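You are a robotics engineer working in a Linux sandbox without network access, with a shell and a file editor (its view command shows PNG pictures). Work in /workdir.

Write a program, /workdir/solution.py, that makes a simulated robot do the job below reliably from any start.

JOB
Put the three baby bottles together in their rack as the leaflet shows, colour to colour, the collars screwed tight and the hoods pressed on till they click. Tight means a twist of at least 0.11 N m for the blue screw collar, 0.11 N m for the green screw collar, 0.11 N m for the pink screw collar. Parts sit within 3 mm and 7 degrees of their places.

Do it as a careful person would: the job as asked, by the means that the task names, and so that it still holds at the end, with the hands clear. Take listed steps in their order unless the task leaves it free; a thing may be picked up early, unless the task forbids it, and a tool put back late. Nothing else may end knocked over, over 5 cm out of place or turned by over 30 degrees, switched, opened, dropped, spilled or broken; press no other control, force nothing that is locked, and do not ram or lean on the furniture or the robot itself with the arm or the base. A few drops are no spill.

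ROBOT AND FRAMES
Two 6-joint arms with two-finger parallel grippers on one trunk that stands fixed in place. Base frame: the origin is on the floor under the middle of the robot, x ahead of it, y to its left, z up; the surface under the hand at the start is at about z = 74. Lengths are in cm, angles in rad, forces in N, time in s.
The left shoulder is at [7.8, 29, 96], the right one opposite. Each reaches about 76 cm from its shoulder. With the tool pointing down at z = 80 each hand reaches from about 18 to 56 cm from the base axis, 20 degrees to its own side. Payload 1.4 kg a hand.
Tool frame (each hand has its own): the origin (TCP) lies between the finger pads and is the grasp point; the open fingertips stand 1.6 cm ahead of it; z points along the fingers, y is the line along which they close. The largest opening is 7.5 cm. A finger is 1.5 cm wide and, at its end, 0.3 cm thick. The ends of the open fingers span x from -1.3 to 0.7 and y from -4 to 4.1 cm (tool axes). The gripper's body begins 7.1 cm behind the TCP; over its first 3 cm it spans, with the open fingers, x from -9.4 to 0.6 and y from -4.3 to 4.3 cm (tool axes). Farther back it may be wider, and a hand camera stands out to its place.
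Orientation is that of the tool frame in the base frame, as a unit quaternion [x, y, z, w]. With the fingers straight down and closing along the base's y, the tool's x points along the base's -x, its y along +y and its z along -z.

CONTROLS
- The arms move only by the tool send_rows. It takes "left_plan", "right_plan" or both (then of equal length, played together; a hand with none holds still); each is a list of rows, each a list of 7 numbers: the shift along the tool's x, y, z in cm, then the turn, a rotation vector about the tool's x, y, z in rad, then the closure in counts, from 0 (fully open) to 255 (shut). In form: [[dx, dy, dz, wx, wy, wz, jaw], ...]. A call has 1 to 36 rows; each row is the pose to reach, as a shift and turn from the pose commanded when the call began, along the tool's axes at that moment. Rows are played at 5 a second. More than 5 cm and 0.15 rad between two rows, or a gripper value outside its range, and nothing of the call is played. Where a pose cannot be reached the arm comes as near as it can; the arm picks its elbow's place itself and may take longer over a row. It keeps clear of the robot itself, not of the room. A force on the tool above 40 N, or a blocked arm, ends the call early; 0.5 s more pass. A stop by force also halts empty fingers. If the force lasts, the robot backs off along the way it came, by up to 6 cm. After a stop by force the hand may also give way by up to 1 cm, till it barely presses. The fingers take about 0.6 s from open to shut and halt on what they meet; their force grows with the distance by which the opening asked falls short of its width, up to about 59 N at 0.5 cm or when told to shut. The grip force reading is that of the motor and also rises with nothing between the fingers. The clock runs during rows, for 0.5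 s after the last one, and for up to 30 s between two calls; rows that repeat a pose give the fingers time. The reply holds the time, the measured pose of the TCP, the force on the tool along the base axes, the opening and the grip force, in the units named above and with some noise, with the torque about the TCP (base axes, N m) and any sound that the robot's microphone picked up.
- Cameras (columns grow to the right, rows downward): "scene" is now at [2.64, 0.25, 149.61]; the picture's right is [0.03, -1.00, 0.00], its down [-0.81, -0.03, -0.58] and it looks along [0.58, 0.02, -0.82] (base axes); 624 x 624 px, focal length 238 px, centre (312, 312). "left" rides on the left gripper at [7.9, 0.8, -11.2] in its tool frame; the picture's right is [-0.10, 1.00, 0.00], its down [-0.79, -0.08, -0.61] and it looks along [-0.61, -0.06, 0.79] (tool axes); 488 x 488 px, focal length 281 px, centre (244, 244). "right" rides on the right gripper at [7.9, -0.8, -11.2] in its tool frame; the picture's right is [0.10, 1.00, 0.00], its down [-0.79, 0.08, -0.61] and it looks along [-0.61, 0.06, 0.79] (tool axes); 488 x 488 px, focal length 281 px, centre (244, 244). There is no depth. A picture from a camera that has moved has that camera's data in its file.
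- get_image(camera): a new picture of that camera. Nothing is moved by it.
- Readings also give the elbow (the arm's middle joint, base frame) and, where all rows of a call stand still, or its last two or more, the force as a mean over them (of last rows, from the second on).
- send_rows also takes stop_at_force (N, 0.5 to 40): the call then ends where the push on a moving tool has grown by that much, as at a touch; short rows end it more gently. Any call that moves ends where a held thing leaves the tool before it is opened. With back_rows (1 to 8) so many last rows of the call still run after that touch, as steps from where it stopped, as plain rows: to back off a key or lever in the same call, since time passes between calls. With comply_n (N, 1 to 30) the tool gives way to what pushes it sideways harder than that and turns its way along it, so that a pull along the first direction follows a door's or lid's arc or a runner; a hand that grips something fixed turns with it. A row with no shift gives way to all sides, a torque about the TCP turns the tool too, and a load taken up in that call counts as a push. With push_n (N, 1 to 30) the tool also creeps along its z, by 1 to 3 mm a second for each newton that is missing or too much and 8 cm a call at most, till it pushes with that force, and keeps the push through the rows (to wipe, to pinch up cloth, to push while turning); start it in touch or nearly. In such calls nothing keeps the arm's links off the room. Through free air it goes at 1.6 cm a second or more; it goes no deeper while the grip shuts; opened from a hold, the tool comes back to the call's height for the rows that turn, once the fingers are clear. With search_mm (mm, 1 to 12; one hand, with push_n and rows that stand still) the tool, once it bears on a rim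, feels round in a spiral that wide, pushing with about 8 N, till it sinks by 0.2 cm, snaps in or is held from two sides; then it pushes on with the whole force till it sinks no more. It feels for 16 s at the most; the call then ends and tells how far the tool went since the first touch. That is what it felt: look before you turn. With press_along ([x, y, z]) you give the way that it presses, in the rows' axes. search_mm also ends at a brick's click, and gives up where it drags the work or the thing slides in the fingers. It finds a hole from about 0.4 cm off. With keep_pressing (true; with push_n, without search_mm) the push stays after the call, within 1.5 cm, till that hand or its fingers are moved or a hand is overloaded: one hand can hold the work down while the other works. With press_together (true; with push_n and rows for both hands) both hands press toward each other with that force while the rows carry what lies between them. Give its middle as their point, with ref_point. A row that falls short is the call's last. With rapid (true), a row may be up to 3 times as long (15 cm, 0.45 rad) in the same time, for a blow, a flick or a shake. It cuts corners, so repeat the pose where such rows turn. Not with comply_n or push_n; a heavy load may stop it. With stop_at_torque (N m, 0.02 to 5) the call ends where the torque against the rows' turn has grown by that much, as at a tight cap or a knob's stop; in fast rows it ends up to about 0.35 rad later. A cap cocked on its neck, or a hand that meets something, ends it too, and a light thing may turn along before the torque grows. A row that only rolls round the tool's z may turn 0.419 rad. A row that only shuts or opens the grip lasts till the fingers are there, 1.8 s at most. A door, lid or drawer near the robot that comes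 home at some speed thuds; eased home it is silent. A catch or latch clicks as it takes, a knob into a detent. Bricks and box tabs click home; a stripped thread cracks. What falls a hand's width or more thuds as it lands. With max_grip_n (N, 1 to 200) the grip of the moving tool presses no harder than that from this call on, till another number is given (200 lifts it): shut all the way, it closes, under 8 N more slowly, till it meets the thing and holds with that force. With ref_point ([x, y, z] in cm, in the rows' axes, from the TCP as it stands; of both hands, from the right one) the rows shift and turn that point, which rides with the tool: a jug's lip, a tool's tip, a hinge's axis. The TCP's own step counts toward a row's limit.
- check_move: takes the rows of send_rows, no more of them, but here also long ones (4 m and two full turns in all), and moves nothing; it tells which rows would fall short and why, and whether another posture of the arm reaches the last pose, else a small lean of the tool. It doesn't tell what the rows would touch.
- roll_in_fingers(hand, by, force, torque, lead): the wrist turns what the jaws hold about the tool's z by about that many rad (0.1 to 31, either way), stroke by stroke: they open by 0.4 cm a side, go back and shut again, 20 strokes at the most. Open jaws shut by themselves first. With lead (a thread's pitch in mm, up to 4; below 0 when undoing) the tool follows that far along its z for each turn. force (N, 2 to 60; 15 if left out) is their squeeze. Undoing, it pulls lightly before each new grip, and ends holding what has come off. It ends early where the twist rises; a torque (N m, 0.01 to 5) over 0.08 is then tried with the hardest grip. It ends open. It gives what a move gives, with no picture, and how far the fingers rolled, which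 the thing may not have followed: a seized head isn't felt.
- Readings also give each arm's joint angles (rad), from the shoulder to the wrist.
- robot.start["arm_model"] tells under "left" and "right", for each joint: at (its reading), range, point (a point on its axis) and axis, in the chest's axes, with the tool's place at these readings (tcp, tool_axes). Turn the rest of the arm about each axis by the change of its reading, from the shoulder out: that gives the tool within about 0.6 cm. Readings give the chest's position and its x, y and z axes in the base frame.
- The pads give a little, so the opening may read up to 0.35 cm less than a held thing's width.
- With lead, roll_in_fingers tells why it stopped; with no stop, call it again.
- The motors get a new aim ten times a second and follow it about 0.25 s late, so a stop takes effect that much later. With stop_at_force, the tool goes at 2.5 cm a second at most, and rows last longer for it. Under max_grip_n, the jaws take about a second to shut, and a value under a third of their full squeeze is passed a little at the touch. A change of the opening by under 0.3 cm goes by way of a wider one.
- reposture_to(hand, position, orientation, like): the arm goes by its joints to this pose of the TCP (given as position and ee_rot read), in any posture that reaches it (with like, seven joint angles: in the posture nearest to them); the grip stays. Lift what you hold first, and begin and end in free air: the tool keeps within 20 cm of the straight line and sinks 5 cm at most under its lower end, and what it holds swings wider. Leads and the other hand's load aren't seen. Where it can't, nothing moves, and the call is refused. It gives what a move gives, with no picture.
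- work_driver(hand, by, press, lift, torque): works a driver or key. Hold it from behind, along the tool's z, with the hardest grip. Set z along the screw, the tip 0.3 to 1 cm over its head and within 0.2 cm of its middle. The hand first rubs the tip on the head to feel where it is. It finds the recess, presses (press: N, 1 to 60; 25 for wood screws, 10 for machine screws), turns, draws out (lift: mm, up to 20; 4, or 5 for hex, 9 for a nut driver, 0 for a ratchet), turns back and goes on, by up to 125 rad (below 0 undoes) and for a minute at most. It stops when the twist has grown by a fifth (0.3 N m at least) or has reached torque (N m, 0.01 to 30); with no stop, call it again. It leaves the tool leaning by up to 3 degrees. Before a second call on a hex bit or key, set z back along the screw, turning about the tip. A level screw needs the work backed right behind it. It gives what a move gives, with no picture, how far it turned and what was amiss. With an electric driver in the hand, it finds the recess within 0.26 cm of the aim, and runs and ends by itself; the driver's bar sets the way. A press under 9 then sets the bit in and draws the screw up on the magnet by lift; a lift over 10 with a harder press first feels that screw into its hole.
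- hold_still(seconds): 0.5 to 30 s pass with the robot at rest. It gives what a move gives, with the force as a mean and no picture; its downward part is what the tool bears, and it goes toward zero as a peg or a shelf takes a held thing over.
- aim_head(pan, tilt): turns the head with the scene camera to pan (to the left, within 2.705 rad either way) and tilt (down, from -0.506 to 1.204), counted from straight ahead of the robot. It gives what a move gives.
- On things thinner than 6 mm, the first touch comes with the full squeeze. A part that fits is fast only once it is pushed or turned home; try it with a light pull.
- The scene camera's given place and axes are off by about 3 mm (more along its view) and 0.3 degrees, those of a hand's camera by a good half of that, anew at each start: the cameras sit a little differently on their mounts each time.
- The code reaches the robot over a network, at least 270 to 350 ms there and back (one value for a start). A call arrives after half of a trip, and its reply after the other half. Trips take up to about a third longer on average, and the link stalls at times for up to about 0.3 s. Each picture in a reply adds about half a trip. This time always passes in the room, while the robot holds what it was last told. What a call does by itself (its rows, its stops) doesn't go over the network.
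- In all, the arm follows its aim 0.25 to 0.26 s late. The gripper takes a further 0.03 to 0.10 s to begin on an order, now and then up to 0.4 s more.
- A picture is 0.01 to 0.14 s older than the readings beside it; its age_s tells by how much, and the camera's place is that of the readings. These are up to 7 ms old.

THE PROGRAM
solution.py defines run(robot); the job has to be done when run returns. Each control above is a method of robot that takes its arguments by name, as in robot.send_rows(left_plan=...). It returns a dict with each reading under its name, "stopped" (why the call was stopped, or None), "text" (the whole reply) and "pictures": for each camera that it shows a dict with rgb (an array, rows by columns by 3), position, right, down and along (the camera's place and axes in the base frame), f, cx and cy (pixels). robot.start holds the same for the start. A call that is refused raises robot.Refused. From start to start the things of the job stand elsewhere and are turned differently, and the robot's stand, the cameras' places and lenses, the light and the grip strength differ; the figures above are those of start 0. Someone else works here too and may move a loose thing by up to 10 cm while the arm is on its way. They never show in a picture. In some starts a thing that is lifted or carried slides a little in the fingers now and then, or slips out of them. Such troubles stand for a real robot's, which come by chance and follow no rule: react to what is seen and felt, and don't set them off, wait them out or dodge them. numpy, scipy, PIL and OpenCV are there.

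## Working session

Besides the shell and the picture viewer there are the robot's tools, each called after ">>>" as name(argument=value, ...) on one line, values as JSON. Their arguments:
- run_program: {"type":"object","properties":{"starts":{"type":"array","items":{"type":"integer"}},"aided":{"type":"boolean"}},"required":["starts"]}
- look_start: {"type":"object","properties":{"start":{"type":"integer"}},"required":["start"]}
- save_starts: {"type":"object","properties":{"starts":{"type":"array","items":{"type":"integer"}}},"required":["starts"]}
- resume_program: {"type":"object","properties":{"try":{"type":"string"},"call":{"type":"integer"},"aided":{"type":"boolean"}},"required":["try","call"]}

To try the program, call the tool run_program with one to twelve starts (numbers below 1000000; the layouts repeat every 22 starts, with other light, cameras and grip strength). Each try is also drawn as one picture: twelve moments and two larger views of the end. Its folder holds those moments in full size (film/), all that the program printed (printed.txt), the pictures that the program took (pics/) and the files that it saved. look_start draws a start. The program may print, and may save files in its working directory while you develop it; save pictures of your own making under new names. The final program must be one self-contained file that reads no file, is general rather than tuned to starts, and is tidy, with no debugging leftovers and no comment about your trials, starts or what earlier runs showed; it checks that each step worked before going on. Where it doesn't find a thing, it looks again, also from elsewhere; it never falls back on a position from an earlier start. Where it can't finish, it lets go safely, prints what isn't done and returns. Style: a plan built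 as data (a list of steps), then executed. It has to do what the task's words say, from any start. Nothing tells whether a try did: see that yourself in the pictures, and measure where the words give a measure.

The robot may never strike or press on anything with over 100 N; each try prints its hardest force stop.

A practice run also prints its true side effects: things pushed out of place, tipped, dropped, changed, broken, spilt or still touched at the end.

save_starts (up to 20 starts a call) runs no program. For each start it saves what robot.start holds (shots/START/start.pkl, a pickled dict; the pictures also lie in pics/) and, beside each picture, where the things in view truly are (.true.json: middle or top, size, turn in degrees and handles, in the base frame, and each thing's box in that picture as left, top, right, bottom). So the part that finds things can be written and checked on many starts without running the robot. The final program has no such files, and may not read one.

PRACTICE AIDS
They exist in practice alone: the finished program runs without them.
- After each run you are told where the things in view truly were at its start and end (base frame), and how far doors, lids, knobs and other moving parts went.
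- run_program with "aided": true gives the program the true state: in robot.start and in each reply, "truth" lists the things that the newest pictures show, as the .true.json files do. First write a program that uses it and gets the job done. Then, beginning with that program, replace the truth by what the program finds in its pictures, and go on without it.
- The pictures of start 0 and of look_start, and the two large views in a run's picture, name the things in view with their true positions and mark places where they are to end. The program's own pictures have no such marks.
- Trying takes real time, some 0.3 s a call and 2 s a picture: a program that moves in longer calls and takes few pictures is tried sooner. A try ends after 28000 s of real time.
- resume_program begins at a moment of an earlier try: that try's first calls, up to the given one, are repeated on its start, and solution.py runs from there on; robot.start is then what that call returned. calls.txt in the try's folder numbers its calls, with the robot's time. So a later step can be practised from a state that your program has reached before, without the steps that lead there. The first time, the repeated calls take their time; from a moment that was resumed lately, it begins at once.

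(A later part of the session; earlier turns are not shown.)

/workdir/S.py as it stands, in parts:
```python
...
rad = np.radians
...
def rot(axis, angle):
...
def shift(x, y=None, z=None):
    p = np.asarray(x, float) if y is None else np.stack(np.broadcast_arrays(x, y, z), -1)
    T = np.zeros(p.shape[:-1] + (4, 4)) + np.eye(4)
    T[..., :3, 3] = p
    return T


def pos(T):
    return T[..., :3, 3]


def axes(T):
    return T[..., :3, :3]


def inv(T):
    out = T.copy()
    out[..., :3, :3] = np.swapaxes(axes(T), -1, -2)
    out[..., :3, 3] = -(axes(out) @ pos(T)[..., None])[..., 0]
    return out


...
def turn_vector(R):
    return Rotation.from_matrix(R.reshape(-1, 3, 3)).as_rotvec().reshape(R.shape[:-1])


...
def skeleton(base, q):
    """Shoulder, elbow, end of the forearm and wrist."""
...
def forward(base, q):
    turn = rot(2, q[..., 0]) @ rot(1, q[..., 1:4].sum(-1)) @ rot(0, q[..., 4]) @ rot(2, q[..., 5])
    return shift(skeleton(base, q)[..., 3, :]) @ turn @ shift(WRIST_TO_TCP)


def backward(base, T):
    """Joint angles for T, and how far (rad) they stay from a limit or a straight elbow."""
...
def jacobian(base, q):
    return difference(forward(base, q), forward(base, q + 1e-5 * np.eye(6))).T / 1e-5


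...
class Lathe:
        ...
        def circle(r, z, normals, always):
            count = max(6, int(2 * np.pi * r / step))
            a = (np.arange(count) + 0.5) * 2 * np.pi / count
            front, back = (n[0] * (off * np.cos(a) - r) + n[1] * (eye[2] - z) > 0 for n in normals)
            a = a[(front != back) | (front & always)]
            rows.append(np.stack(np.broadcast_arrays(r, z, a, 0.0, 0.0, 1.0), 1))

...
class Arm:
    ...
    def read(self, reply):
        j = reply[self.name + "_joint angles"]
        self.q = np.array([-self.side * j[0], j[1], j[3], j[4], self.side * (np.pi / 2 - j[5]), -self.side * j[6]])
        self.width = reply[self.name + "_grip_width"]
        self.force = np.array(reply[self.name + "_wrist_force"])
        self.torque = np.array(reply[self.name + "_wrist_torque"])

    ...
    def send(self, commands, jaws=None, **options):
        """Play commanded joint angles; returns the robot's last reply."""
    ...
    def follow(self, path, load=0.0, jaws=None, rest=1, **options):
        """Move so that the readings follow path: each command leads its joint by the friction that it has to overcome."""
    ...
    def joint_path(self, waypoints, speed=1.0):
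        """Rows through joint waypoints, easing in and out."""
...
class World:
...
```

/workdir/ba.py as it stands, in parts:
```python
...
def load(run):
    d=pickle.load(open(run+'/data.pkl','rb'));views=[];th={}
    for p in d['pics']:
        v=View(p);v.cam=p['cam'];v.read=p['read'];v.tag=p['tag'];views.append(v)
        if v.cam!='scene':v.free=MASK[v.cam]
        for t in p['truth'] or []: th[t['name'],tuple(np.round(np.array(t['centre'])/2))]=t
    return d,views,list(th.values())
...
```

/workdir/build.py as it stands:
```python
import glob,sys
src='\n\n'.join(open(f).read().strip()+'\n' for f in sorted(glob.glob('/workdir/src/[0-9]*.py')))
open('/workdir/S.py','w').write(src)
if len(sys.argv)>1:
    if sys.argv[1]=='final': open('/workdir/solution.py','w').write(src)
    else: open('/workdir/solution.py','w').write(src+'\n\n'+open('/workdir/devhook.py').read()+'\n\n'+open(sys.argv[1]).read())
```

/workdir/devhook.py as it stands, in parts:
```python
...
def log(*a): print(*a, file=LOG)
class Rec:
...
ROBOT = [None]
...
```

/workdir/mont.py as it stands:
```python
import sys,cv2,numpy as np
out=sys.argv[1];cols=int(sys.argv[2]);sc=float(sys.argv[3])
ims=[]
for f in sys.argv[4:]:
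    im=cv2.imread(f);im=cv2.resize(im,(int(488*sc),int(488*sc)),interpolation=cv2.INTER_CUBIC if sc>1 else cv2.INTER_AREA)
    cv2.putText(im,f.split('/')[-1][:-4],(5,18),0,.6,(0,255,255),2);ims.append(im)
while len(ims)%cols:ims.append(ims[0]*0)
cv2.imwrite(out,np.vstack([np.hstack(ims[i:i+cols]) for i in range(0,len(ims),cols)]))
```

```bash
cd /workdir && cat runs/007_start0/log.txt; ls runs/007_start0/snap/*.jpg | wc -l; python3 mont.py tmp/a.png 3 1.2 $(ls runs/007_start0/snap/*.jpg | sed -n '2p;4p;5p;6p;8p;10p')
```

```text
  #1 t=2.5 l 8r at [ 27.17  32.28 116.21] miss [-0.29  0.13  1.29] dq [  6 -21 -28  -1  -2  -2] F [-0.5 -0.1  2.8] T [-0.1  0.1  0. ] w 7.48
  #2 t=5.3 r 8r at [ 26.92 -32.2  115.32] miss [-0.54 -0.04  0.4 ] dq [  6 -28   5  -1  14   3] F [-0.4  2.2 -4.4] T [ 0.06 -0.14 -0.05] w 7.51
  #4 LOOK q=0.88 n=764  rack:[-0.16  0.03 -0.  ]/0d s0.95 board:[-1.63 -1.01 -0.  ]/1d s0.91 board:[-0.28  0.05 -0.  ]/0d s1.00
choose pink bottle 0.3030533145657535 lean 10.0 w 5.1 spin 37.5
PICK pink bottle
  #5 t=11.5 r 12r at [37.56 -3.35 86.5 ] miss [-0.16  0.14 -1.01] dq [ -4  29  -6  -2 -21   4] F [-4.9 -5.7 -1.7] T [-0.16  0.02  0.1 ] w 6.81
  #6 LOOK q=0.72 n=969 r dp [ 0.23  0.27 -0.08] dw [ 0.8 -2.6  1.2] rack:[ 0.12 -0.04 -0.  ]/0d s0.76 pink bottle:[-0.06 -0.16  0.01]/0d s0.65
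  #7 t=13.6 r 1r at [37.49 -3.57 85.95] miss [-0.18  0.13 -0.07] dq [ 7  0  2 -1  3 -2] F [-0.2  0.9  2.8] T [-0.1   0.04  0.08] w 6.81
  #8 t=15.0 r 1r at [37.87 -3.57 86.02] miss [0.2  0.13 0.01] dq [ 0  1 -3 -7  1  3] F [-7.7 -5.  -1. ] T [-0.03 -0.01  0.07] w 6.81
  #9 t=16.3 r 1r at [37.37 -4.02 85.92] miss [-0.3  -0.32 -0.09] dq [ 0 -2  7  9  1 -5] F [ 5.3  5.  -0.1] T [ 0.04 -0.11 -0.09] w 6.81
  #10 t=17.5 r 1r at [37.87 -3.51 86.06] miss [0.2  0.19 0.05] dq [ 0  0 -3 -8 -2  2] F [-6.1 -3.7 -0.5] T [-0.08  0.    0.09] w 6.81
  #11 t=18.7 r 1r at [37.21 -4.23 85.54] miss [-0.46 -0.53 -0.47] dq [ 0  0 20  2  5 -4] F [0.2 2.1 2.3] T [ 0.12 -0.03 -0.1 ] w 6.81
  #12 LOOK q=0.58 n=865 r dp [-0.15  0.22  0.08] dw [0.2 0.1 0.1]
  #13 t=21.6 r 5r at [38.24 -3.49 81.11] miss [0.59 0.18 0.41] dq [ -4   1 -20   4   3   3] F [-1.3  1.1  1.9] T [-0.01  0.1   0.08] w 6.81
  #14 t=22.8 r 1r at [37.53 -3.73 80.53] miss [-0.12 -0.06 -0.17] dq [-1 -1 10 -9 -6 -4] F [0.5 0.4 1.9] T [-0.12  0.01 -0.11] w 6.81
  #15 t=24.1 r 1r at [37.96 -3.49 81.12] miss [0.3  0.19 0.42] dq [  1   1 -20  13   5   3] F [-6.4 -6.1  1.5] T [ 0.11 -0.01  0.07] w 6.81
  #16 t=25.3 r 1r at [37.31 -3.99 80.26] miss [-0.34 -0.32 -0.44] dq [ -1  -1  22 -13  -2  -6] F [1.8 1.8 2. ] T [-0.13  0.02 -0.12] w 6.81
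  #17 t=26.6 r 1r at [38.01 -3.47 81.07] miss [0.36 0.2  0.37] dq [ -1   1 -18   8   1   1] F [-6.7 -4.6  0.4] T [ 0.1  -0.07  0.06] w 6.81
  #18 LOOK q=0.60 n=783 r dp [ 0.02 -0.08  0.07] dw [-0.2  0.  -0.1]
  #19 t=28.6 r 1r at [37.19 -3.94 80.37] miss [-0.47 -0.27 -0.32] dq [-1 -1 16 -2 -7 -2] F [-0.4  0.6  1.2] T [-0.07  0.02 -0.08] w 6.81
  #20 t=29.9 r 1r at [37.99 -3.59 80.88] miss [0.34 0.08 0.19] dq [-1 -1 -8 -2  7  1] F [-5.6 -5.   0.2] T [ 0.11 -0.01  0.08] w 6.81
  #21 t=31.2 r 1r at [37.23 -3.95 80.42] miss [-0.43 -0.28 -0.28] dq [-1 -1 14  0 -5 -2] F [ 0.4 -0.1  3. ] T [-0.04 -0.07 -0.04] w 6.81
  #22 t=32.4 r 1r at [37.96 -3.4  81.09] miss [0.31 0.27 0.4 ] dq [  1  -1 -17   7   3   5] F [-6.2 -5.5  0.8] T [ 0.1  -0.01  0.1 ] w 6.81
gripped 5.05 16.4
  #24 t=37.6 r 5r at [38.   -3.56 84.36] miss [ 0.03 -0.13 -0.7 ] dq [-2 18  0 -6  2  0] F [ 1.1 -1.2 -4.5] T [ 0.08 -0.03  0.07] w 5.05
  #25 LOOK q=0.70 n=760 r dp [ 0.01 -0.03 -0.05] dw [-0.1  0.2 -0.1] pink bottle:[ 0.03  0.1  -0.06]/2d s0.62
    TRUTH blue baby bottle [49.1, 46.9, 78.9] yaw -101.0 tilt 0
    TRUTH bottle teat [45.8, -20.5, 77.1] yaw -33.0 tilt 0
    TRUTH green baby bottle [76.5, 29.6, 78.9] yaw -33.0 tilt 0
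    TRUTH bottle teat [36.2, -40.1, 77.1] yaw 78.0 tilt 0
    TRUTH pink baby bottle [37.6, -3.6, 82.1] yaw -147.0 tilt 1
    TRUTH bottle teat [62.0, -7.3, 76.3] yaw 125.0 tilt 0
inhand [1.65 0.13 6.81] [-0.21 -0.01 -0.98] planned [ 1.11 -0.    6.6 ] [-0.17  0.   -0.98]
PLACE pink bottle
cost 0.02392464392600548
  #26 t=41.1 r 7r at [ 51.74 -11.54  87.77] miss [ 0.31 -0.04  1.48] dq [ -2 -24 -13  10   3  -2] F [3.8 2.5 2.7] T [ 0.01  0.08 -0.07] w 5.05
  #27 LOOK q=0.75 n=881 r dp [-0.09  0.08 -0.  ] dw [ 0.5 -0.5 -0. ] pink bottle:[-0.04  0.    0.03]/1d s0.63
  #28 t=43.8 r 4r at [ 51.24 -11.38  84.5 ] miss [-0.2   0.19  0.19] dq [  3 -19  28 -17  -7  -1] F [-5.1 -1.1  1.5] T [-0.08  0.01 -0.05] w 5.05
  #29 t=45.1 r 1r at [ 51.63 -11.33  84.75] miss [0.19 0.24 0.44] dq [  3  -2 -14   4  -1   1] F [-13.6  -4.6  -1.3] T [ 0.06 -0.08  0.08] w 5.05
  #30 t=46.3 r 1r at [ 51.47 -11.62  84.06] miss [ 0.04 -0.05 -0.25] dq [-1  9 -7  2  0 -1] F [1.1 1.5 3.3] T [ 0.07  0.11 -0.12] w 5.05
  #31 t=47.6 r 1r at [ 51.4  -11.53  84.08] miss [-0.03  0.04 -0.23] dq [ 1  7 -4  1  0  2] F [ 6.6  2.3 -0.5] T [0.03 0.06 0.12] w 5.05
  #32 t=48.8 r 1r at [ 51.54 -11.73  84.15] miss [ 0.11 -0.16 -0.16] dq [-2  7 -7  2  4 -5] F [ 3.   2.8 -1. ] T [ 0.1   0.05 -0.08] w 5.05
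  #33 LOOK q=0.74 n=894 r dp [-0.08  0.07 -0.09] dw [ 0.  -0.1  0.1] pink bottle:[ 0.01  0.   -0.  ]/0d s0.60
  #34 t=50.8 r 1r at [ 51.23 -11.51  83.96] miss [-0.2   0.05 -0.25] dq [ 0  2  7 -1 -7  5] F [12.1  4.9  0.7] T [-0.06  0.01  0.08] w 5.05
  #35 t=52.2 r 1r at [ 51.38 -11.7   84.24] miss [-0.05 -0.13  0.03] dq [ 0  4 -8 11  6  3] F [ 0.1  1.2 -4.3] T [ 0.12 -0.05 -0.1 ] w 5.05
  #36 t=53.4 r 1r at [ 51.41 -11.51  84.06] miss [-0.02  0.05 -0.16] dq [ 0  0  7 -7 -5  0] F [12.4  5.1  0.4] T [-0.06  0.06 -0.11] w 5.05
  #37 t=54.7 r 1r at [ 51.57 -11.66  84.17] miss [ 0.13 -0.1  -0.04] dq [ 0 -1  4 -7  6 -2] F [ 5.4  2.4 -3.3] T [ 0.06 -0.05 -0.06] w 5.05
  #38 LOOK q=0.74 n=890 r dp [-0.03  0.   -0.02] dw [-0.1 -0.1 -0.1] pink bottle:[-0.   -0.01  0.  ]/0d s0.56
    TRUTH blue baby bottle [49.1, 46.9, 78.9] yaw -101.0 tilt 0
    TRUTH bottle teat [45.8, -20.5, 77.1] yaw -33.0 tilt 0
    TRUTH green baby bottle [76.5, 29.6, 78.9] yaw -33.0 tilt 0
    TRUTH bottle teat [36.2, -40.1, 77.1] yaw 78.0 tilt 0
    TRUTH pink baby bottle [51.3, -11.7, 82.2] yaw -161.0 tilt 1
    TRUTH bottle teat [62.0, -7.3, 76.3] yaw 125.0 tilt 0
  #39 t=57.7 r 6r at [ 51.37 -11.47  82.3 ] miss [-0.04  0.08  0.68] dq [  0 -22  14  -4  -5  -1] F [1.7 2.1 2.6] T [-0.09  0.05 -0.04] w 5.05
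  #40 t=59.0 r 1r at [ 51.47 -11.53  82.08] miss [0.05 0.02 0.46] dq [  0 -11   2   1   0  -3] F [-13.3  -4.9  -1.2] T [ 0.1  -0.02 -0.06] w 5.05
  #41 t=60.2 r 1r at [ 51.5  -11.49  81.8 ] miss [0.09 0.06 0.18] dq [ 0 -3 -2 -1  0  3] F [-11.9  -4.3   0.3] T [0.02 0.1  0.1 ] w 5.05
  #42 LOOK q=0.75 n=855 r dp [-0.01 -0.02  0.09] dw [ 0.1 -0.   0.2] pink bottle:[ 0. -0.  0.]/0d s0.60
    TRUTH blue baby bottle [49.1, 46.9, 78.9] yaw -101.0 tilt 0
    TRUTH bottle teat [45.8, -20.5, 77.1] yaw -33.0 tilt 0
    TRUTH green baby bottle [76.5, 29.6, 78.9] yaw -33.0 tilt 0
    TRUTH bottle teat [36.2, -40.1, 77.1] yaw 78.0 tilt 0
    TRUTH pink baby bottle [51.2, -11.5, 79.9] yaw -161.0 tilt 1
    TRUTH bottle teat [62.0, -7.3, 76.3] yaw 125.0 tilt 0
  #44 LOOK q=0.73 n=903 r dp [-0.08 -0.02  0.09] dw [ 0.  -0.1  0. ] pink bottle:[0.11 0.05 0.06]/1d s0.65
    TRUTH blue baby bottle [49.1, 46.9, 78.9] yaw -101.0 tilt 0
    TRUTH bottle teat [45.8, -20.5, 77.1] yaw -33.0 tilt 0
    TRUTH green baby bottle [76.5, 29.6, 78.9] yaw -33.0 tilt 0
    TRUTH bottle teat [36.2, -40.1, 77.1] yaw 78.0 tilt 0
    TRUTH pink baby bottle [51.3, -11.4, 79.7] yaw -161.0 tilt 0
    TRUTH bottle teat [62.0, -7.3, 76.3] yaw 125.0 tilt 0
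  #45 t=65.6 r 6r at [ 51.53 -11.79  85.7 ] miss [-0.09 -0.22 -1.33] dq [-2 28  0 -4  7  5] F [-4.6 -1.1 -2. ] T [ 0.06 -0.05  0.08] w 6.64
  #46 LOOK q=0.73 n=929 r dp [-0.02  0.03 -0.06] dw [-0.   0.1 -0.1]
seated pink bottle [ 51.32 -11.44  74.65] [0.01 0.   1.  ] seat [ 51.21 -11.5   74.59]
  #47 t=70.2 r 13r at [ 27.04 -32.33 116.34] miss [-0.3  -0.13  1.2 ] dq [  7 -35  -9 -18  14  -5] F [0.6 3.9 3.5] T [ 0.01 -0.07 -0.06] w 6.64
MARK bottle 47
11
```

View /workdir/tmp/a.png

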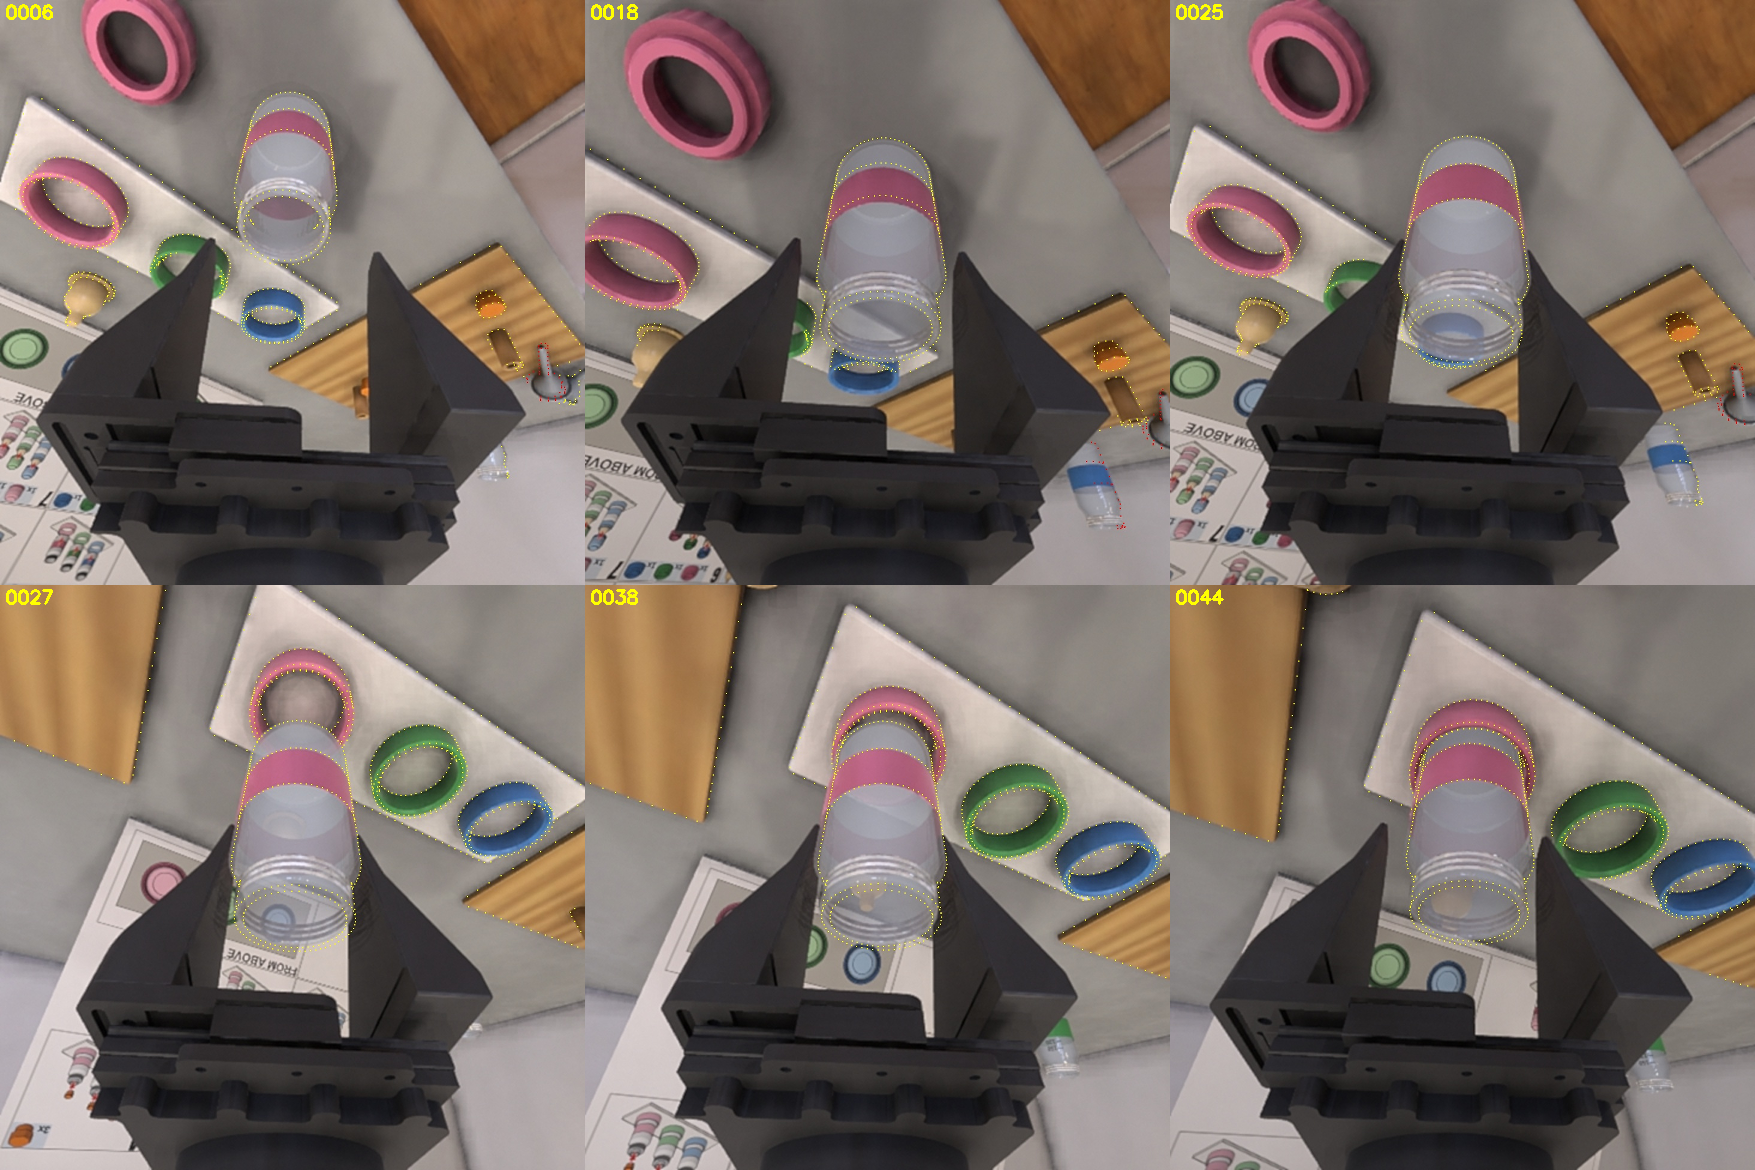

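```bash
cd /workdir && cat > tmp/e.py <<'E'
def run(robot):
    rob=ROBOT[0]=Rec(robot);w=World(rob);rng=np.random.default_rng(1);D=[]
    def both(qs,rest=1):
        plans={}
        for a in w.arms:
            Q=np.array(list(qs)+[qs[-1]]*rest)*([1]*6 if a.side<0 else [-1,1,1,1,-1,-1])
            st=inv(forward(a.base,a.command))@forward(a.base,Q);plans[a.name+'_plan']=np.c_[pos(st),turn_vector(axes(st)),np.zeros(len(Q))].tolist();a.command=Q[-1]
        r=rob.send_rows(**plans)
        for a in w.arms:a.read(r)
        D.append(dict(tag=tag,t=r['time'],cmd=[a.command for a in w.arms],q=[a.q for a in w.arms],F=[a.force for a in w.arms],stop=r['stopped']))
    for a in w.arms:a.follow(a.joint_path([np.array([-.15*a.side,.1,1.8,1.,0,0])]))
    R=w.arms[1]
    for a in w.arms:a.send([np.array([-.15*a.side,.1,1.8,1.,0,0])])
    for k,(r_,tilt,yaw) in enumerate([(28,5,0),(40,10,40),(48,35,0),(56,40,-40),(64,55,0),(69,60,0)]):
        T=shift(6+r_*np.cos(.15),-30+r_*np.sin(.15),90)@rot(2,.15+rad(yaw))@rot(1,np.pi-rad(tilt));q0,m=backward(R.base,T);log(k,q0,m)
        tag=(k,'go');both(np.linspace(R.command,q0,16)[1:])
        tag=(k,'hold');both([q0]*4)
        amp=np.array([.02,.05,.05,.04,.035,.035])*[1,-1,1,-1,1,1]
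        for u in list(np.arange(.25,1.01,.25))+list(np.arange(.85,-1.01,-.142))+list(np.arange(-.85,.9,.142)):
            tag=(k,'loop');both([q0+amp*u])
        for i in range(10):
            tag=(k,'rand');q=q0+abs(amp)*rng.uniform(-1,1,6);both(np.linspace(R.command,q,3)[1:])
    pickle.dump(D,open('fr.pkl','wb'))
E
python3 build.py tmp/e.py
```

```text
(no output)
```

>>> run_program(starts=[0,2,4], aided=true)

```text
start 0: the program ran to its end; ended at 366 s after 262 calls; force stops 0; side effects: none; picture: runs/008_start0/film.png
truly, at the start (base frame, cm): blue baby bottle middle [49.1, 46.9, 78.9], turned -101.0 degrees; vent tube middle [47.9, 34.0, 76.1], turned 148.0 degrees; vent insert middle [42.9, 20.4, 75.7], turned 146.0 degrees; bottle teat middle [45.8, -20.5, 77.1], turned -33.0 degrees; green baby bottle middle [76.5, 29.6, 78.9], turned -33.0 degrees; vent tube middle [36.0, 36.6, 76.0], turned 159.0 degrees; vent insert middle [35.5, 19.9, 75.7], turned 39.0 degrees; bottle teat middle [36.2, -40.1, 77.1], turned 78.0 degrees; pink baby bottle middle [37.7, -3.5, 78.9], turned -147.0 degrees; vent tube middle [33.4, 42.5, 75.3], turned 111.0 degrees; vent insert middle [53.8, 26.1, 75.7], turned 56.0 degrees; bottle teat middle [62.0, -7.3, 76.3], turned 125.0 degrees; blue screw collar middle [45.6, -51.4, 75.3], turned 6.0 degrees; blue teat hood middle [45.3, -41.1, 77.2], turned -123.0 degrees; green screw collar middle [46.6, -31.8, 76.1], turned 138.0 degrees; green teat hood middle [62.2, -35.2, 77.2], turned -79.0 degrees
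truly, at the end (base frame, cm): blue baby bottle middle [49.1, 46.9, 78.9], turned -101.0 degrees; vent tube middle [47.9, 34.0, 76.1], turned 148.0 degrees; vent insert middle [42.9, 20.4, 75.7], turned 146.0 degrees; bottle teat middle [45.8, -20.5, 77.1], turned -33.0 degrees; green baby bottle middle [76.5, 29.6, 78.9], turned -33.0 degrees; vent tube middle [36.0, 36.6, 76.0], turned 159.0 degrees; vent insert middle [35.5, 19.9, 75.7], turned 39.0 degrees; bottle teat middle [36.2, -40.1, 77.1], turned 78.0 degrees; pink baby bottle middle [37.7, -3.5, 78.9], turned -147.0 degrees; vent tube middle [33.4, 42.5, 75.3], turned 111.0 degrees; vent insert middle [53.8, 26.1, 75.7], turned 56.0 degrees; bottle teat middle [62.0, -7.3, 76.3], turned 125.0 degrees; blue teat hood middle [45.3, -41.1, 77.2], turned -123.0 degrees; green screw collar middle [46.6, -31.8, 76.1], turned 138.0 degrees; green teat hood middle [62.2, -35.2, 77.2], turned -79.0 degrees; pink screw collar middle [39.2, -12.3, 75.3], turned 66.0 degrees

start 2: the program ran to its end; ended at 364 s after 262 calls; force stops 0; side effects: none; picture: runs/008_start2/film.png
truly, at the start (base frame, cm): blue baby bottle middle [33.5, 28.1, 79.7], turned -83.0 degrees; vent tube middle [40.3, 9.0, 75.3], turned -8.0 degrees; vent insert middle [38.2, -8.8, 74.9], turned 93.0 degrees; bottle teat middle [32.9, -1.2, 76.3], turned -36.0 degrees; green baby bottle middle [44.1, 22.9, 79.7], turned 26.0 degrees; vent tube middle [35.6, 37.3, 75.9], turned -81.0 degrees; vent insert middle [59.7, 48.9, 74.9], turned 147.0 degrees; bottle teat middle [36.8, -15.4, 76.3], turned 115.0 degrees; pink baby bottle middle [55.3, 36.5, 79.7], turned -159.0 degrees; vent tube middle [60.2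, 27.5, 76.1], turned 23.0 degrees; vent insert middle [50.6, 20.3, 75.7], turned -75.0 degrees; bottle teat middle [74.4, -44.9, 76.3], turned -144.0 degrees; blue screw collar middle [49.5, -31.6, 76.1], turned 52.0 degrees; blue teat hood middle [47.7, -22.7, 77.2], turned -73.0 degrees; green screw collar middle [42.1, -30.2, 76.1], turned 2.0 degrees; green teat hood middle [79.0, -35.0, 76.4], turned 105.0 degrees
truly, at the end (base frame, cm): blue baby bottle middle [33.5, 28.1, 79.7], turned -83.0 degrees; vent tube middle [40.3, 9.0, 75.3], turned -8.0 degrees; vent insert middle [38.2, -8.8, 74.9], turned 93.0 degrees; bottle teat middle [32.9, -1.2, 76.3], turned -36.0 degrees; green baby bottle middle [44.1, 22.9, 79.7], turned 26.0 degrees; vent tube middle [35.6, 37.3, 75.9], turned -81.0 degrees; vent insert middle [59.7, 48.9, 74.9], turned 147.0 degrees; bottle teat middle [36.8, -15.4, 76.3], turned 115.0 degrees; pink baby bottle middle [55.3, 36.5, 79.7], turned -159.0 degrees; vent tube middle [60.2, 27.5, 76.1], turned 23.0 degrees; vent insert middle [50.6, 20.3, 75.7], turned -75.0 degrees; blue screw collar middle [49.5, -31.6, 76.1], turned 52.0 degrees; blue teat hood middle [47.7, -22.7, 77.2], turned -73.0 degrees; green screw collar middle [42.1, -30.2, 76.1], turned 2.0 degrees; green teat hood middle [79.0, -35.0, 76.4], turned 105.0 degrees; leaflet middle [79.2, -6.4, 87.3], turned -90.0 degrees

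start 4: the program ran to its end; ended at 362 s after 262 calls; force stops 0; side effects: none; picture: runs/008_start4/film.png
truly, at the start (base frame, cm): blue baby bottle middle [37.3, 41.9, 79.7], turned 110.0 degrees; vent tube middle [34.4, 18.0, 75.7], turned -152.0 degrees; vent insert middle [50.2, 54.9, 74.9], turned 37.0 degrees; bottle teat middle [29.3, -11.3, 76.7], turned 102.0 degrees; green baby bottle middle [29.1, 40.4, 79.7], turned -159.0 degrees; vent tube middle [30.1, 25.6, 75.7], turned -100.0 degrees; vent insert middle [38.0, 50.3, 74.9], turned -17.0 degrees; bottle teat middle [54.1, -15.8, 77.1], turned 160.0 degrees; pink baby bottle middle [66.2, 42.9, 78.9], turned -110.0 degrees; vent tube middle [43.4, 28.6, 76.1], turned -46.0 degrees; vent insert middle [28.7, 8.4, 74.9], turned 113.0 degrees; bottle teat middle [56.3, 5.2, 76.3], turned -23.0 degrees; blue screw collar middle [61.9, -47.4, 75.3], turned -83.0 degrees; blue teat hood middle [52.5, -24.4, 77.2], turned -3.0 degrees; green screw collar middle [35.8, -26.3, 76.1], turned 94.0 degrees; green teat hood middle [39.9, -33.6, 77.2], turned 105.0 degrees
truly, at the end (base frame, cm): blue baby bottle middle [37.3, 41.9, 79.7], turned 110.0 degrees; vent tube middle [34.4, 18.0, 75.7], turned -152.0 degrees; vent insert middle [50.2, 54.9, 74.9], turned 37.0 degrees; bottle teat middle [29.3, -11.3, 76.7], turned 102.0 degrees; green baby bottle middle [29.1, 40.4, 79.7], turned -159.0 degrees; vent tube middle [30.1, 25.6, 75.7], turned -100.0 degrees; vent insert middle [38.0, 50.3, 74.9], turned -17.0 degrees; bottle teat middle [54.1, -15.8, 77.1], turned 160.0 degrees; vent tube middle [43.4, 28.6, 76.1], turned -46.0 degrees; vent insert middle [28.7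, 8.4, 74.9], turned 113.0 degrees; bottle teat middle [56.3, 5.2, 76.3], turned -23.0 degrees; blue teat hood middle [52.5, -24.4, 77.2], turned -3.0 degrees; green screw collar middle [35.8, -26.3, 76.1], turned 94.0 degrees; green teat hood middle [39.9, -33.6, 77.2], turned 105.0 degrees; pink screw collar middle [33.4, -3.4, 75.3], turned -178.0 degrees; pink teat hood middle [47.6, -31.6, 77.2], turned 104.0 degrees
```

```bash
cd /workdir && cat runs/008_start0/log.txt | head -20; cat > tmp/plot.py <<'E'
import numpy as np,cv2
def panel(series,xl,yl,size=(260,200),title=''):
    im=np.full((size[1],size[0],3),255,'u1');f=lambda x,y:(int((x-xl[0])/(xl[1]-xl[0])*size[0]),int(size[1]-(y-yl[0])/(yl[1]-yl[0])*size[1]))
    cv2.line(im,f(xl[0],0),f(xl[1],0),(200,200,200));cv2.line(im,f(0,yl[0]),f(0,yl[1]),(200,200,200))
    for x,y,c,line in series:
        p=[f(a,b) for a,b in zip(x,y)]
        for i,q in enumerate(p):
            cv2.circle(im,q,2,c,-1)
            if line and i:cv2.line(im,p[i-1],q,c)
    cv2.putText(im,title,(3,12),0,.4,(0,0,0));cv2.rectangle(im,(0,0),(size[0]-1,size[1]-1),(0,0,0));return im
E
cat > tmp/fr.py <<'E'
import pickle,numpy as np,cv2
from plot import panel
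rows=[]
for k in range(6):
    row=[]
    for j in range(6):
        S=[]
        for s,a,c in((0,1,(0,0,255)),(0,0,(255,0,0)),(2,1,(0,160,0)),(4,1,(0,160,255))):
            D=pickle.load(open(f'/workdir/runs/008_start{s}/fr.pkl','rb'));q0=[d for d in D if d['tag']==(k,'go')][0]['cmd'][a][j]
            L=[d for d in D if d['tag'] in((k,'loop'),(k,'hold'))];sg=-1 if a==0 and j in(0,4,5) else 1
            S.append(([sg*1e3*(d['cmd'][a][j]-q0) for d in L],[sg*1e3*(d['q'][a][j]-q0) for d in L],c,True))
        m=25 if j==0 else 55
        row.append(panel(S,(-m,m),(-m,m),title=f'post{k} j{j+1} +-{m}'))
    rows.append(np.hstack(row))
cv2.imwrite('/workdir/tmp/a.png',np.vstack(rows))
E
cd tmp && python3 fr.py
```

```text
  #1 t=1.9 l 5r at [36.69 25.61 95.53] miss [-0.19  0.27 -0.11] dq [ 5 -1  5  4 -5  0] F [ 6.5 -1.3  1.8] T [-0.05  0.1   0.05] w 7.48
  #2 t=4.1 r 5r at [ 36.6  -25.53  95.43] miss [-0.29 -0.2  -0.21] dq [-2 -2 10  2  5 -2] F [7.1 2.  1.6] T [ 0.04  0.12 -0.06] w 7.51
0 [0.15 0.16 1.96 0.93 0.   0.  ] 0.6040651746555963
1 [ 0.17  0.53  1.46  1.02 -0.11 -0.67] 0.4871569464722078
2 [ 0.15  0.46  1.65  0.42 -0.    0.  ] 0.564177368052498
3 [0.24 0.84 1.04 0.73 0.47 0.66] 0.3179871179980952
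4 [0.15 0.87 1.16 0.15 0.   0.  ] 0.3679263469984446
5 [ 0.15  1.08  0.83  0.18 -0.   -0.  ] 0.23697187527302016
```

View /workdir/tmp/a.png

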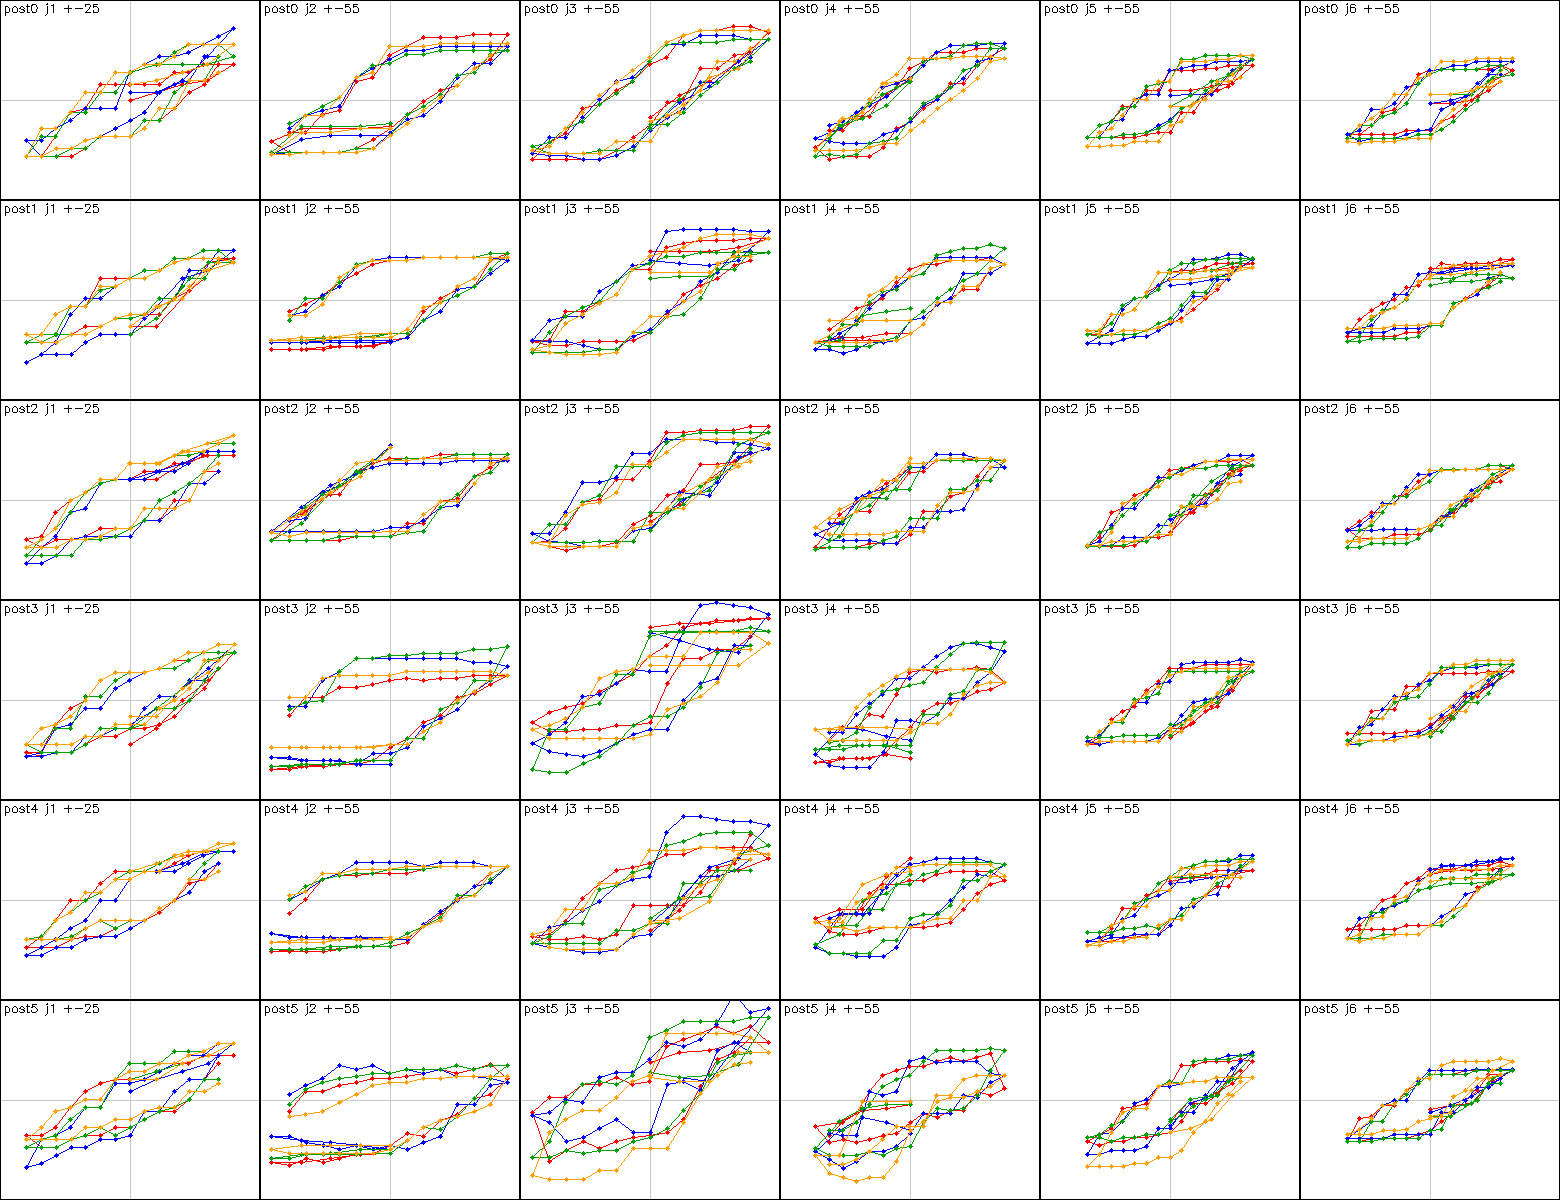

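```bash
cd /workdir && cat > tmp/fr2.py <<'E'
import sys;sys.path.insert(0,'/workdir')
import pickle
from S import *
np.set_printoptions(precision=1,suppress=True,linewidth=200)
X=[]
for s in (0,2,4):
    D=pickle.load(open(f'runs/008_start{s}/fr.pkl','rb'))
    for a in (0,1):
        sg=np.array([-1,1,1,1,-1,-1] if a==0 else [1]*6)
        for p,d in zip(D[:-1],D[1:]):X.append((s*2+a,d['tag'][0],d['tag'][1],sg*(d['q'][a]-p['q'][a])*1e3,sg*(d['cmd'][a]-d['q'][a])*1e3,sg*(d['cmd'][a]-p['cmd'][a])*1e3,d['q'][a]*sg))
ID,K,TAG,DQ,E,DC,Q=map(np.array,zip(*X))
print('hold drift',DQ[TAG=='hold'].std(0))
for tag in('loop','rand'):
  for k in range(6):
    out=[]
    for j in range(6):
        m=(K==k)&(TAG==tag);u=E[m&(DQ[:,j]>2.5)&(DC[:,j]>0),j];d=E[m&(DQ[:,j]<-2.5)&(DC[:,j]<0),j]
        out.append(f'{(u.mean()-d.mean())/2:5.1f} b{(u.mean()+d.mean())/2:5.1f} s{(u.std()+d.std())/2:3.1f}')
    sk=skeleton(np.zeros(3),Q[K==k].mean(0));print(tag,k,' | '.join(out),np.hypot(sk[:,0],sk[:,1]))
for k in range(6):print('go',k,np.sign(DC[(K==k)&(TAG=='go')].mean(0)) if k else '',E[(K==k)&(TAG=='go')].mean(0) if k else '',E[(K==k)&(TAG=='go')].std(0) if k else '')
for i in np.unique(ID):
    m=(ID==i)&(K<3)&(TAG=='loop');print(i,np.array([(E[m&(DQ[:,j]>2.5),j].mean()-E[m&(DQ[:,j]<-2.5),j].mean())/2 for j in range(6)]))
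E
python3 tmp/fr2.py 2>/dev/null
```

```text
hold drift [0.8 1.4 2.5 2.6 1.6 2.8]
loop 0   5.3 b  0.4 s3.0 |  20.3 b -2.3 s2.7 |  17.5 b -2.1 s3.1 |  13.0 b -1.1 s3.1 |  11.1 b  0.6 s2.3 |  13.7 b  1.5 s3.0 [ 2.   6.3 30.3 30.9]
loop 1   6.3 b  0.0 s2.1 |  27.2 b -3.4 s2.6 |  17.6 b -2.8 s3.8 |  13.6 b -0.4 s3.5 |  11.9 b -0.7 s2.5 |  13.5 b  0.6 s2.3 [ 2.  15.2 40.  41. ]
loop 2   6.0 b -0.7 s3.2 |  27.4 b -2.0 s2.8 |  18.2 b -5.1 s4.0 |  15.9 b -0.2 s3.6 |  11.5 b  0.7 s3.4 |  13.8 b  0.8 s2.5 [ 2.  13.8 37.9 42.1]
loop 3   6.7 b  0.4 s1.9 |  32.6 b -2.9 s3.5 |  17.1 b -6.4 s6.3 |  15.5 b  2.6 s5.2 |  14.4 b  2.8 s2.6 |  13.0 b  2.0 s2.6 [ 2.  21.6 46.8 50.5]
loop 4   6.1 b -0.8 s2.7 |  34.5 b -4.8 s2.6 |  17.9 b -4.5 s5.6 |  18.4 b  1.2 s5.6 |  10.6 b  1.3 s3.4 |  13.5 b  0.7 s3.0 [ 2.  22.2 46.8 52.9]
loop 5   5.8 b  0.3 s3.2 |  32.5 b -0.3 s11.7 |  15.8 b -5.6 s9.5 |  15.1 b  4.3 s8.8 |  11.4 b  4.0 s4.6 |  13.9 b  0.6 s3.0 [ 2.  25.2 50.3 56.7]
rand 0   6.2 b -0.5 s2.3 |  18.8 b -2.7 s3.2 |  17.6 b -1.9 s3.2 |  13.7 b -0.8 s5.3 |  11.3 b -0.5 s2.5 |  12.8 b  0.6 s3.0 [ 2.   6.3 30.3 30.9]
rand 1   6.3 b  0.2 s3.5 |  25.9 b -1.0 s4.7 |  13.1 b -6.5 s7.5 |  13.1 b  1.1 s5.2 |  11.7 b -0.4 s1.8 |  14.4 b -0.0 s4.0 [ 2.  15.2 40.  41. ]
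rand 2   4.7 b -0.0 s3.9 |  21.9 b  1.3 s6.1 |  14.4 b -7.4 s6.5 |  15.7 b  0.6 s4.3 |  11.3 b -0.3 s4.1 |  13.7 b  1.0 s3.1 [ 2.  13.8 37.9 42.1]
rand 3   5.4 b -0.5 s2.5 |  26.9 b -5.4 s10.1 |  15.5 b -5.0 s7.7 |  12.8 b  3.0 s5.9 |  15.0 b  3.0 s2.8 |  14.4 b -0.1 s3.9 [ 2.  21.6 46.8 50.5]
rand 4   3.9 b  0.9 s2.6 |  26.2 b -9.5 s9.8 |  14.4 b -6.8 s9.0 |  17.5 b  1.5 s8.4 |  11.2 b  1.3 s2.9 |  13.8 b  1.1 s4.0 [ 2.  22.2 46.8 52.9]
rand 5   4.5 b  0.6 s3.3 |  19.8 b -1.7 s10.8 |  11.5 b-11.3 s8.8 |  14.2 b  4.5 s7.5 |  10.8 b  0.8 s3.0 |  13.7 b  0.8 s3.0 [ 2.  25.2 50.3 56.7]
go 0   
go 1 [ 1.  1. -1.  1. -1. -1.] [  7.4  20.9 -18.1  13.2 -12.5 -16.4] [2.2 3.3 6.3 3.5 2.7 2.7]
go 2 [-1. -1.  1. -1.  1.  1.] [ -7.3 -29.9  16.9 -22.1  13.5  18. ] [1.8 2.1 2.2 2.9 2.6 2.2]
go 3 [ 1.  1. -1.  1.  1.  1.] [  7.4  33.4 -33.7  26.1  19.8  20.2] [2.7 3.5 8.5 6.6 2.3 3.1]
go 4 [-1.  1.  1. -1. -1. -1.] [ -7.   22.5  15.  -20.3 -13.2 -15. ] [0.  3.4 2.8 3.  2.2 3.4]
go 5 [-1.  1. -1.  1.  1.  1.] [ -4.5  29.2 -19.6  10.3  13.    7.7] [1.1 2.8 4.3 8.4 2.3 1.5]
0 [ 4.8 25.5 18.7 13.3 10.3 13.6]
1 [ 6.8 23.2 15.8 13.5 12.6 15.2]
4 [ 6.  25.2 17.1 13.4 13.2 11.4]
5 [ 5.6 25.  18.4 11.3 11.1 13.6]
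8 [ 5.5 24.4 18.3 15.6 11.3 14.9]
9 [ 6.6 24.3 17.2 16.7 11.5 13.8]
```

```bash
cd /workdir && cat >> tmp/fr2.py <<'E'
print('----')
np.set_printoptions(precision=2)
for j in range(6):
    A=[];B=[];Z=[]
    for i in np.unique(ID):
        for k in range(5):
            m=np.flatnonzero((ID==i)&(K==k)&(TAG=='loop'))
            for seg in (m[13:18],m[26:31]):
                e=E[seg,j]*np.sign(DC[seg,j]);e=e-e.mean();A+=list(e[:-1]);B+=list(e[1:]);Z+=list(DQ[seg,j]*np.sign(DC[seg,j]))
    print(j,np.corrcoef(A,B)[0,1].round(2),np.std(A).round(1),'step',abs(DC[seg[0],j]).round(1),np.histogram(Z,np.arange(-2.5,16,2))[0])
m=np.flatnonzero((ID==1)&(K==2)&(TAG=='loop'));print(np.c_[DQ[m],E[m]].round(0).astype(int))
E
python3 tmp/fr2.py 2>/dev/null | sed -n '/----/,$p'
```

```text
----
0 -0.19 1.4 step 2.8 [  0  81 106  77  34   2   0   0   0]
1 -0.08 2.9 step 7.1 [ 0 43 52 50 51 31 38 21  9]
2 -0.04 3.8 step 7.1 [ 0 63 40 39 42 27 26 16 20]
3 -0.03 3.2 step 5.7 [ 5 67 48 51 39 33 23 16 12]
4 -0.19 2.5 step 5.0 [ 0 65 61 46 48 40 25 11  3]
5 -0.22 2.2 step 5.0 [ 0 55 63 57 57 40 21  6  1]
[[  0 -13   9  -9  11   9   0 -28  15 -19  16  16]
 [  4 -13  14  -8  10   7   1 -28  14 -21  14  18]
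 [  2 -11  12  -9  13  10   4 -29  14 -22  10  16]
 [  0 -14  17 -18   3   7   9 -28  10 -14  16  18]
 [  0   0   0   0   3   2   6 -20   2  -8   8  11]
 [  0   0  -2   0  -1   0   3 -13  -3  -2   4   6]
 [ -2   0   0   0   0  -2   2  -6 -10   3  -1   3]
 [  0   0   0   2   0   0  -1   1 -17   7  -6  -2]
 [ -2   2  -1   0  -2   0  -1   6 -23  13  -9  -7]
 [  0   0   0   0  -2   0  -4  13 -30  18 -12 -12]
 [ -2   0 -16   5  -1  -3  -5  20 -21  19 -16 -14]
 [  0   7 -10  13  -6  -4  -8  20 -19  12 -15 -15]
 [  0   0   0   0  -5  -7 -11  27 -26  17 -15 -13]
 [ -3  12 -11   8  -3  -1 -11  22 -22  15 -17 -17]
 [ -2   2  -2   2  -7  -9 -11  28 -27  19 -15 -13]
 [ -3  12 -14   9  -2   0 -11  23 -20  16 -18 -18]
 [ -6   5  -7   9 -14  -5  -8  25 -20  12  -9 -18]
 [ -1   7  -1   0  -4  -4 -10  25 -26  18 -10 -19]
 [ -2   0  -2   1  -1  -5  -5  18 -17  11  -4  -9]
 [  2   0  -2   0   0   0  -4  10  -8   5   1  -4]
 [  0   0   2  -1   0   0  -1   3  -3   1   6   1]
 [  1   0   0   0   1   2   1  -4   4  -5  10   4]
 [  2  -2   2   0   4   0   1  -9  10 -11  11   9]
 [  0   0  10  -6   0   0   4 -16   7 -10  16  14]
 [  0   0   5  -1   2   2   7 -23   9 -15  19  17]
 [  2  -3  11  -9  10   8   8 -27   5 -12  14  14]
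 [  0  -5   3  -2   2   2  11 -29   9 -15  17  17]
 [  5 -12  14 -10  10   7   9 -24   2 -11  12  15]
 [  0   0   0   0   2   2  11 -31   9 -17  15  18]
 [  7  -9   2  -6   9   7   7 -30  14 -16  11  16]
 [  0  -4   4  -1   2   1  10 -33  17 -21  14  20]]
```

```bash
cd /workdir && cat >> tmp/fr2.py <<'E'
print('====')
for k in range(6):
    R=[]
    for i in np.unique(ID):
        m=np.flatnonzero((ID==i)&(K==k)&(TAG=='loop'))
        for seg in (m[14:18],m[27:31]):R+=list(E[seg]-E[seg].mean(0))
    R=np.array(R)*1.15;J=jacobian(np.zeros(3),Q[K==k].mean(0));T=R@J.T*1e-2
    print(k,R.std(0),'tcp mm',T.std(0)[:3],'indep',np.sqrt((J**2)@R.var(0))[:3]*1e-2,'rot mrad',T.std(0)[3:]*100)
    if k==2:print(np.corrcoef(R.T))
v=np.round(Q[ID==1][:,0]*1e3).astype(int);print(np.unique(v[K[ID==1]==0]));v=np.round(Q[ID==1][:,1]*1e3).astype(int);print(np.unique(v[K[ID==1]==0]))
E
python3 tmp/fr2.py 2>/dev/null | sed -n '/====/,$p'
```

```text
====
0 [1.72 3.27 3.32 2.26 2.44 2.62] tcp mm [0.57 0.34 0.52] indep [1.2  0.66 1.11] rot mrad [2.37 2.59 2.55]
1 [1.53 2.89 3.65 3.47 2.3  2.1 ] tcp mm [0.44 0.36 0.69] indep [1.35 0.76 1.42] rot mrad [2.19 2.86 2.15]
2 [1.71 2.61 4.35 3.61 3.2  2.04] tcp mm [0.54 0.55 0.67] indep [1.53 1.   1.94] rot mrad [2.3  2.42 2.2 ]
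[[ 1.   -0.13  0.   -0.03  0.78  0.35]
 [-0.13  1.   -0.85  0.77 -0.34 -0.32]
 [ 0.   -0.85  1.   -0.91  0.17  0.18]
 [-0.03  0.77 -0.91  1.   -0.16 -0.16]
 [ 0.78 -0.34  0.17 -0.16  1.    0.43]
 [ 0.35 -0.32  0.18 -0.16  0.43  1.  ]]
3 [1.47 3.53 5.   4.12 2.7  2.66] tcp mm [0.54 0.65 1.13] indep [1.47 1.   2.58] rot mrad [2.4  3.14 2.34]
4 [1.35 2.93 4.89 4.49 2.76 2.34] tcp mm [0.44 0.7  1.42] indep [1.36 0.99 2.84] rot mrad [1.99 2.97 2.54]
5 [1.53 3.57 6.04 4.88 3.26 2.71] tcp mm [0.7  0.94 2.54] indep [1.36 1.2  3.68] rot mrad [3.06 4.56 2.9 ]
[136 138 140 141 145 147 148 150 152 154 155 157 159 162]
[134 136 140 141 143 145 147 148 150 152 155 157 161 162 166 168 171 173 175 176 178 180 185 187 192 194 197 199]
```

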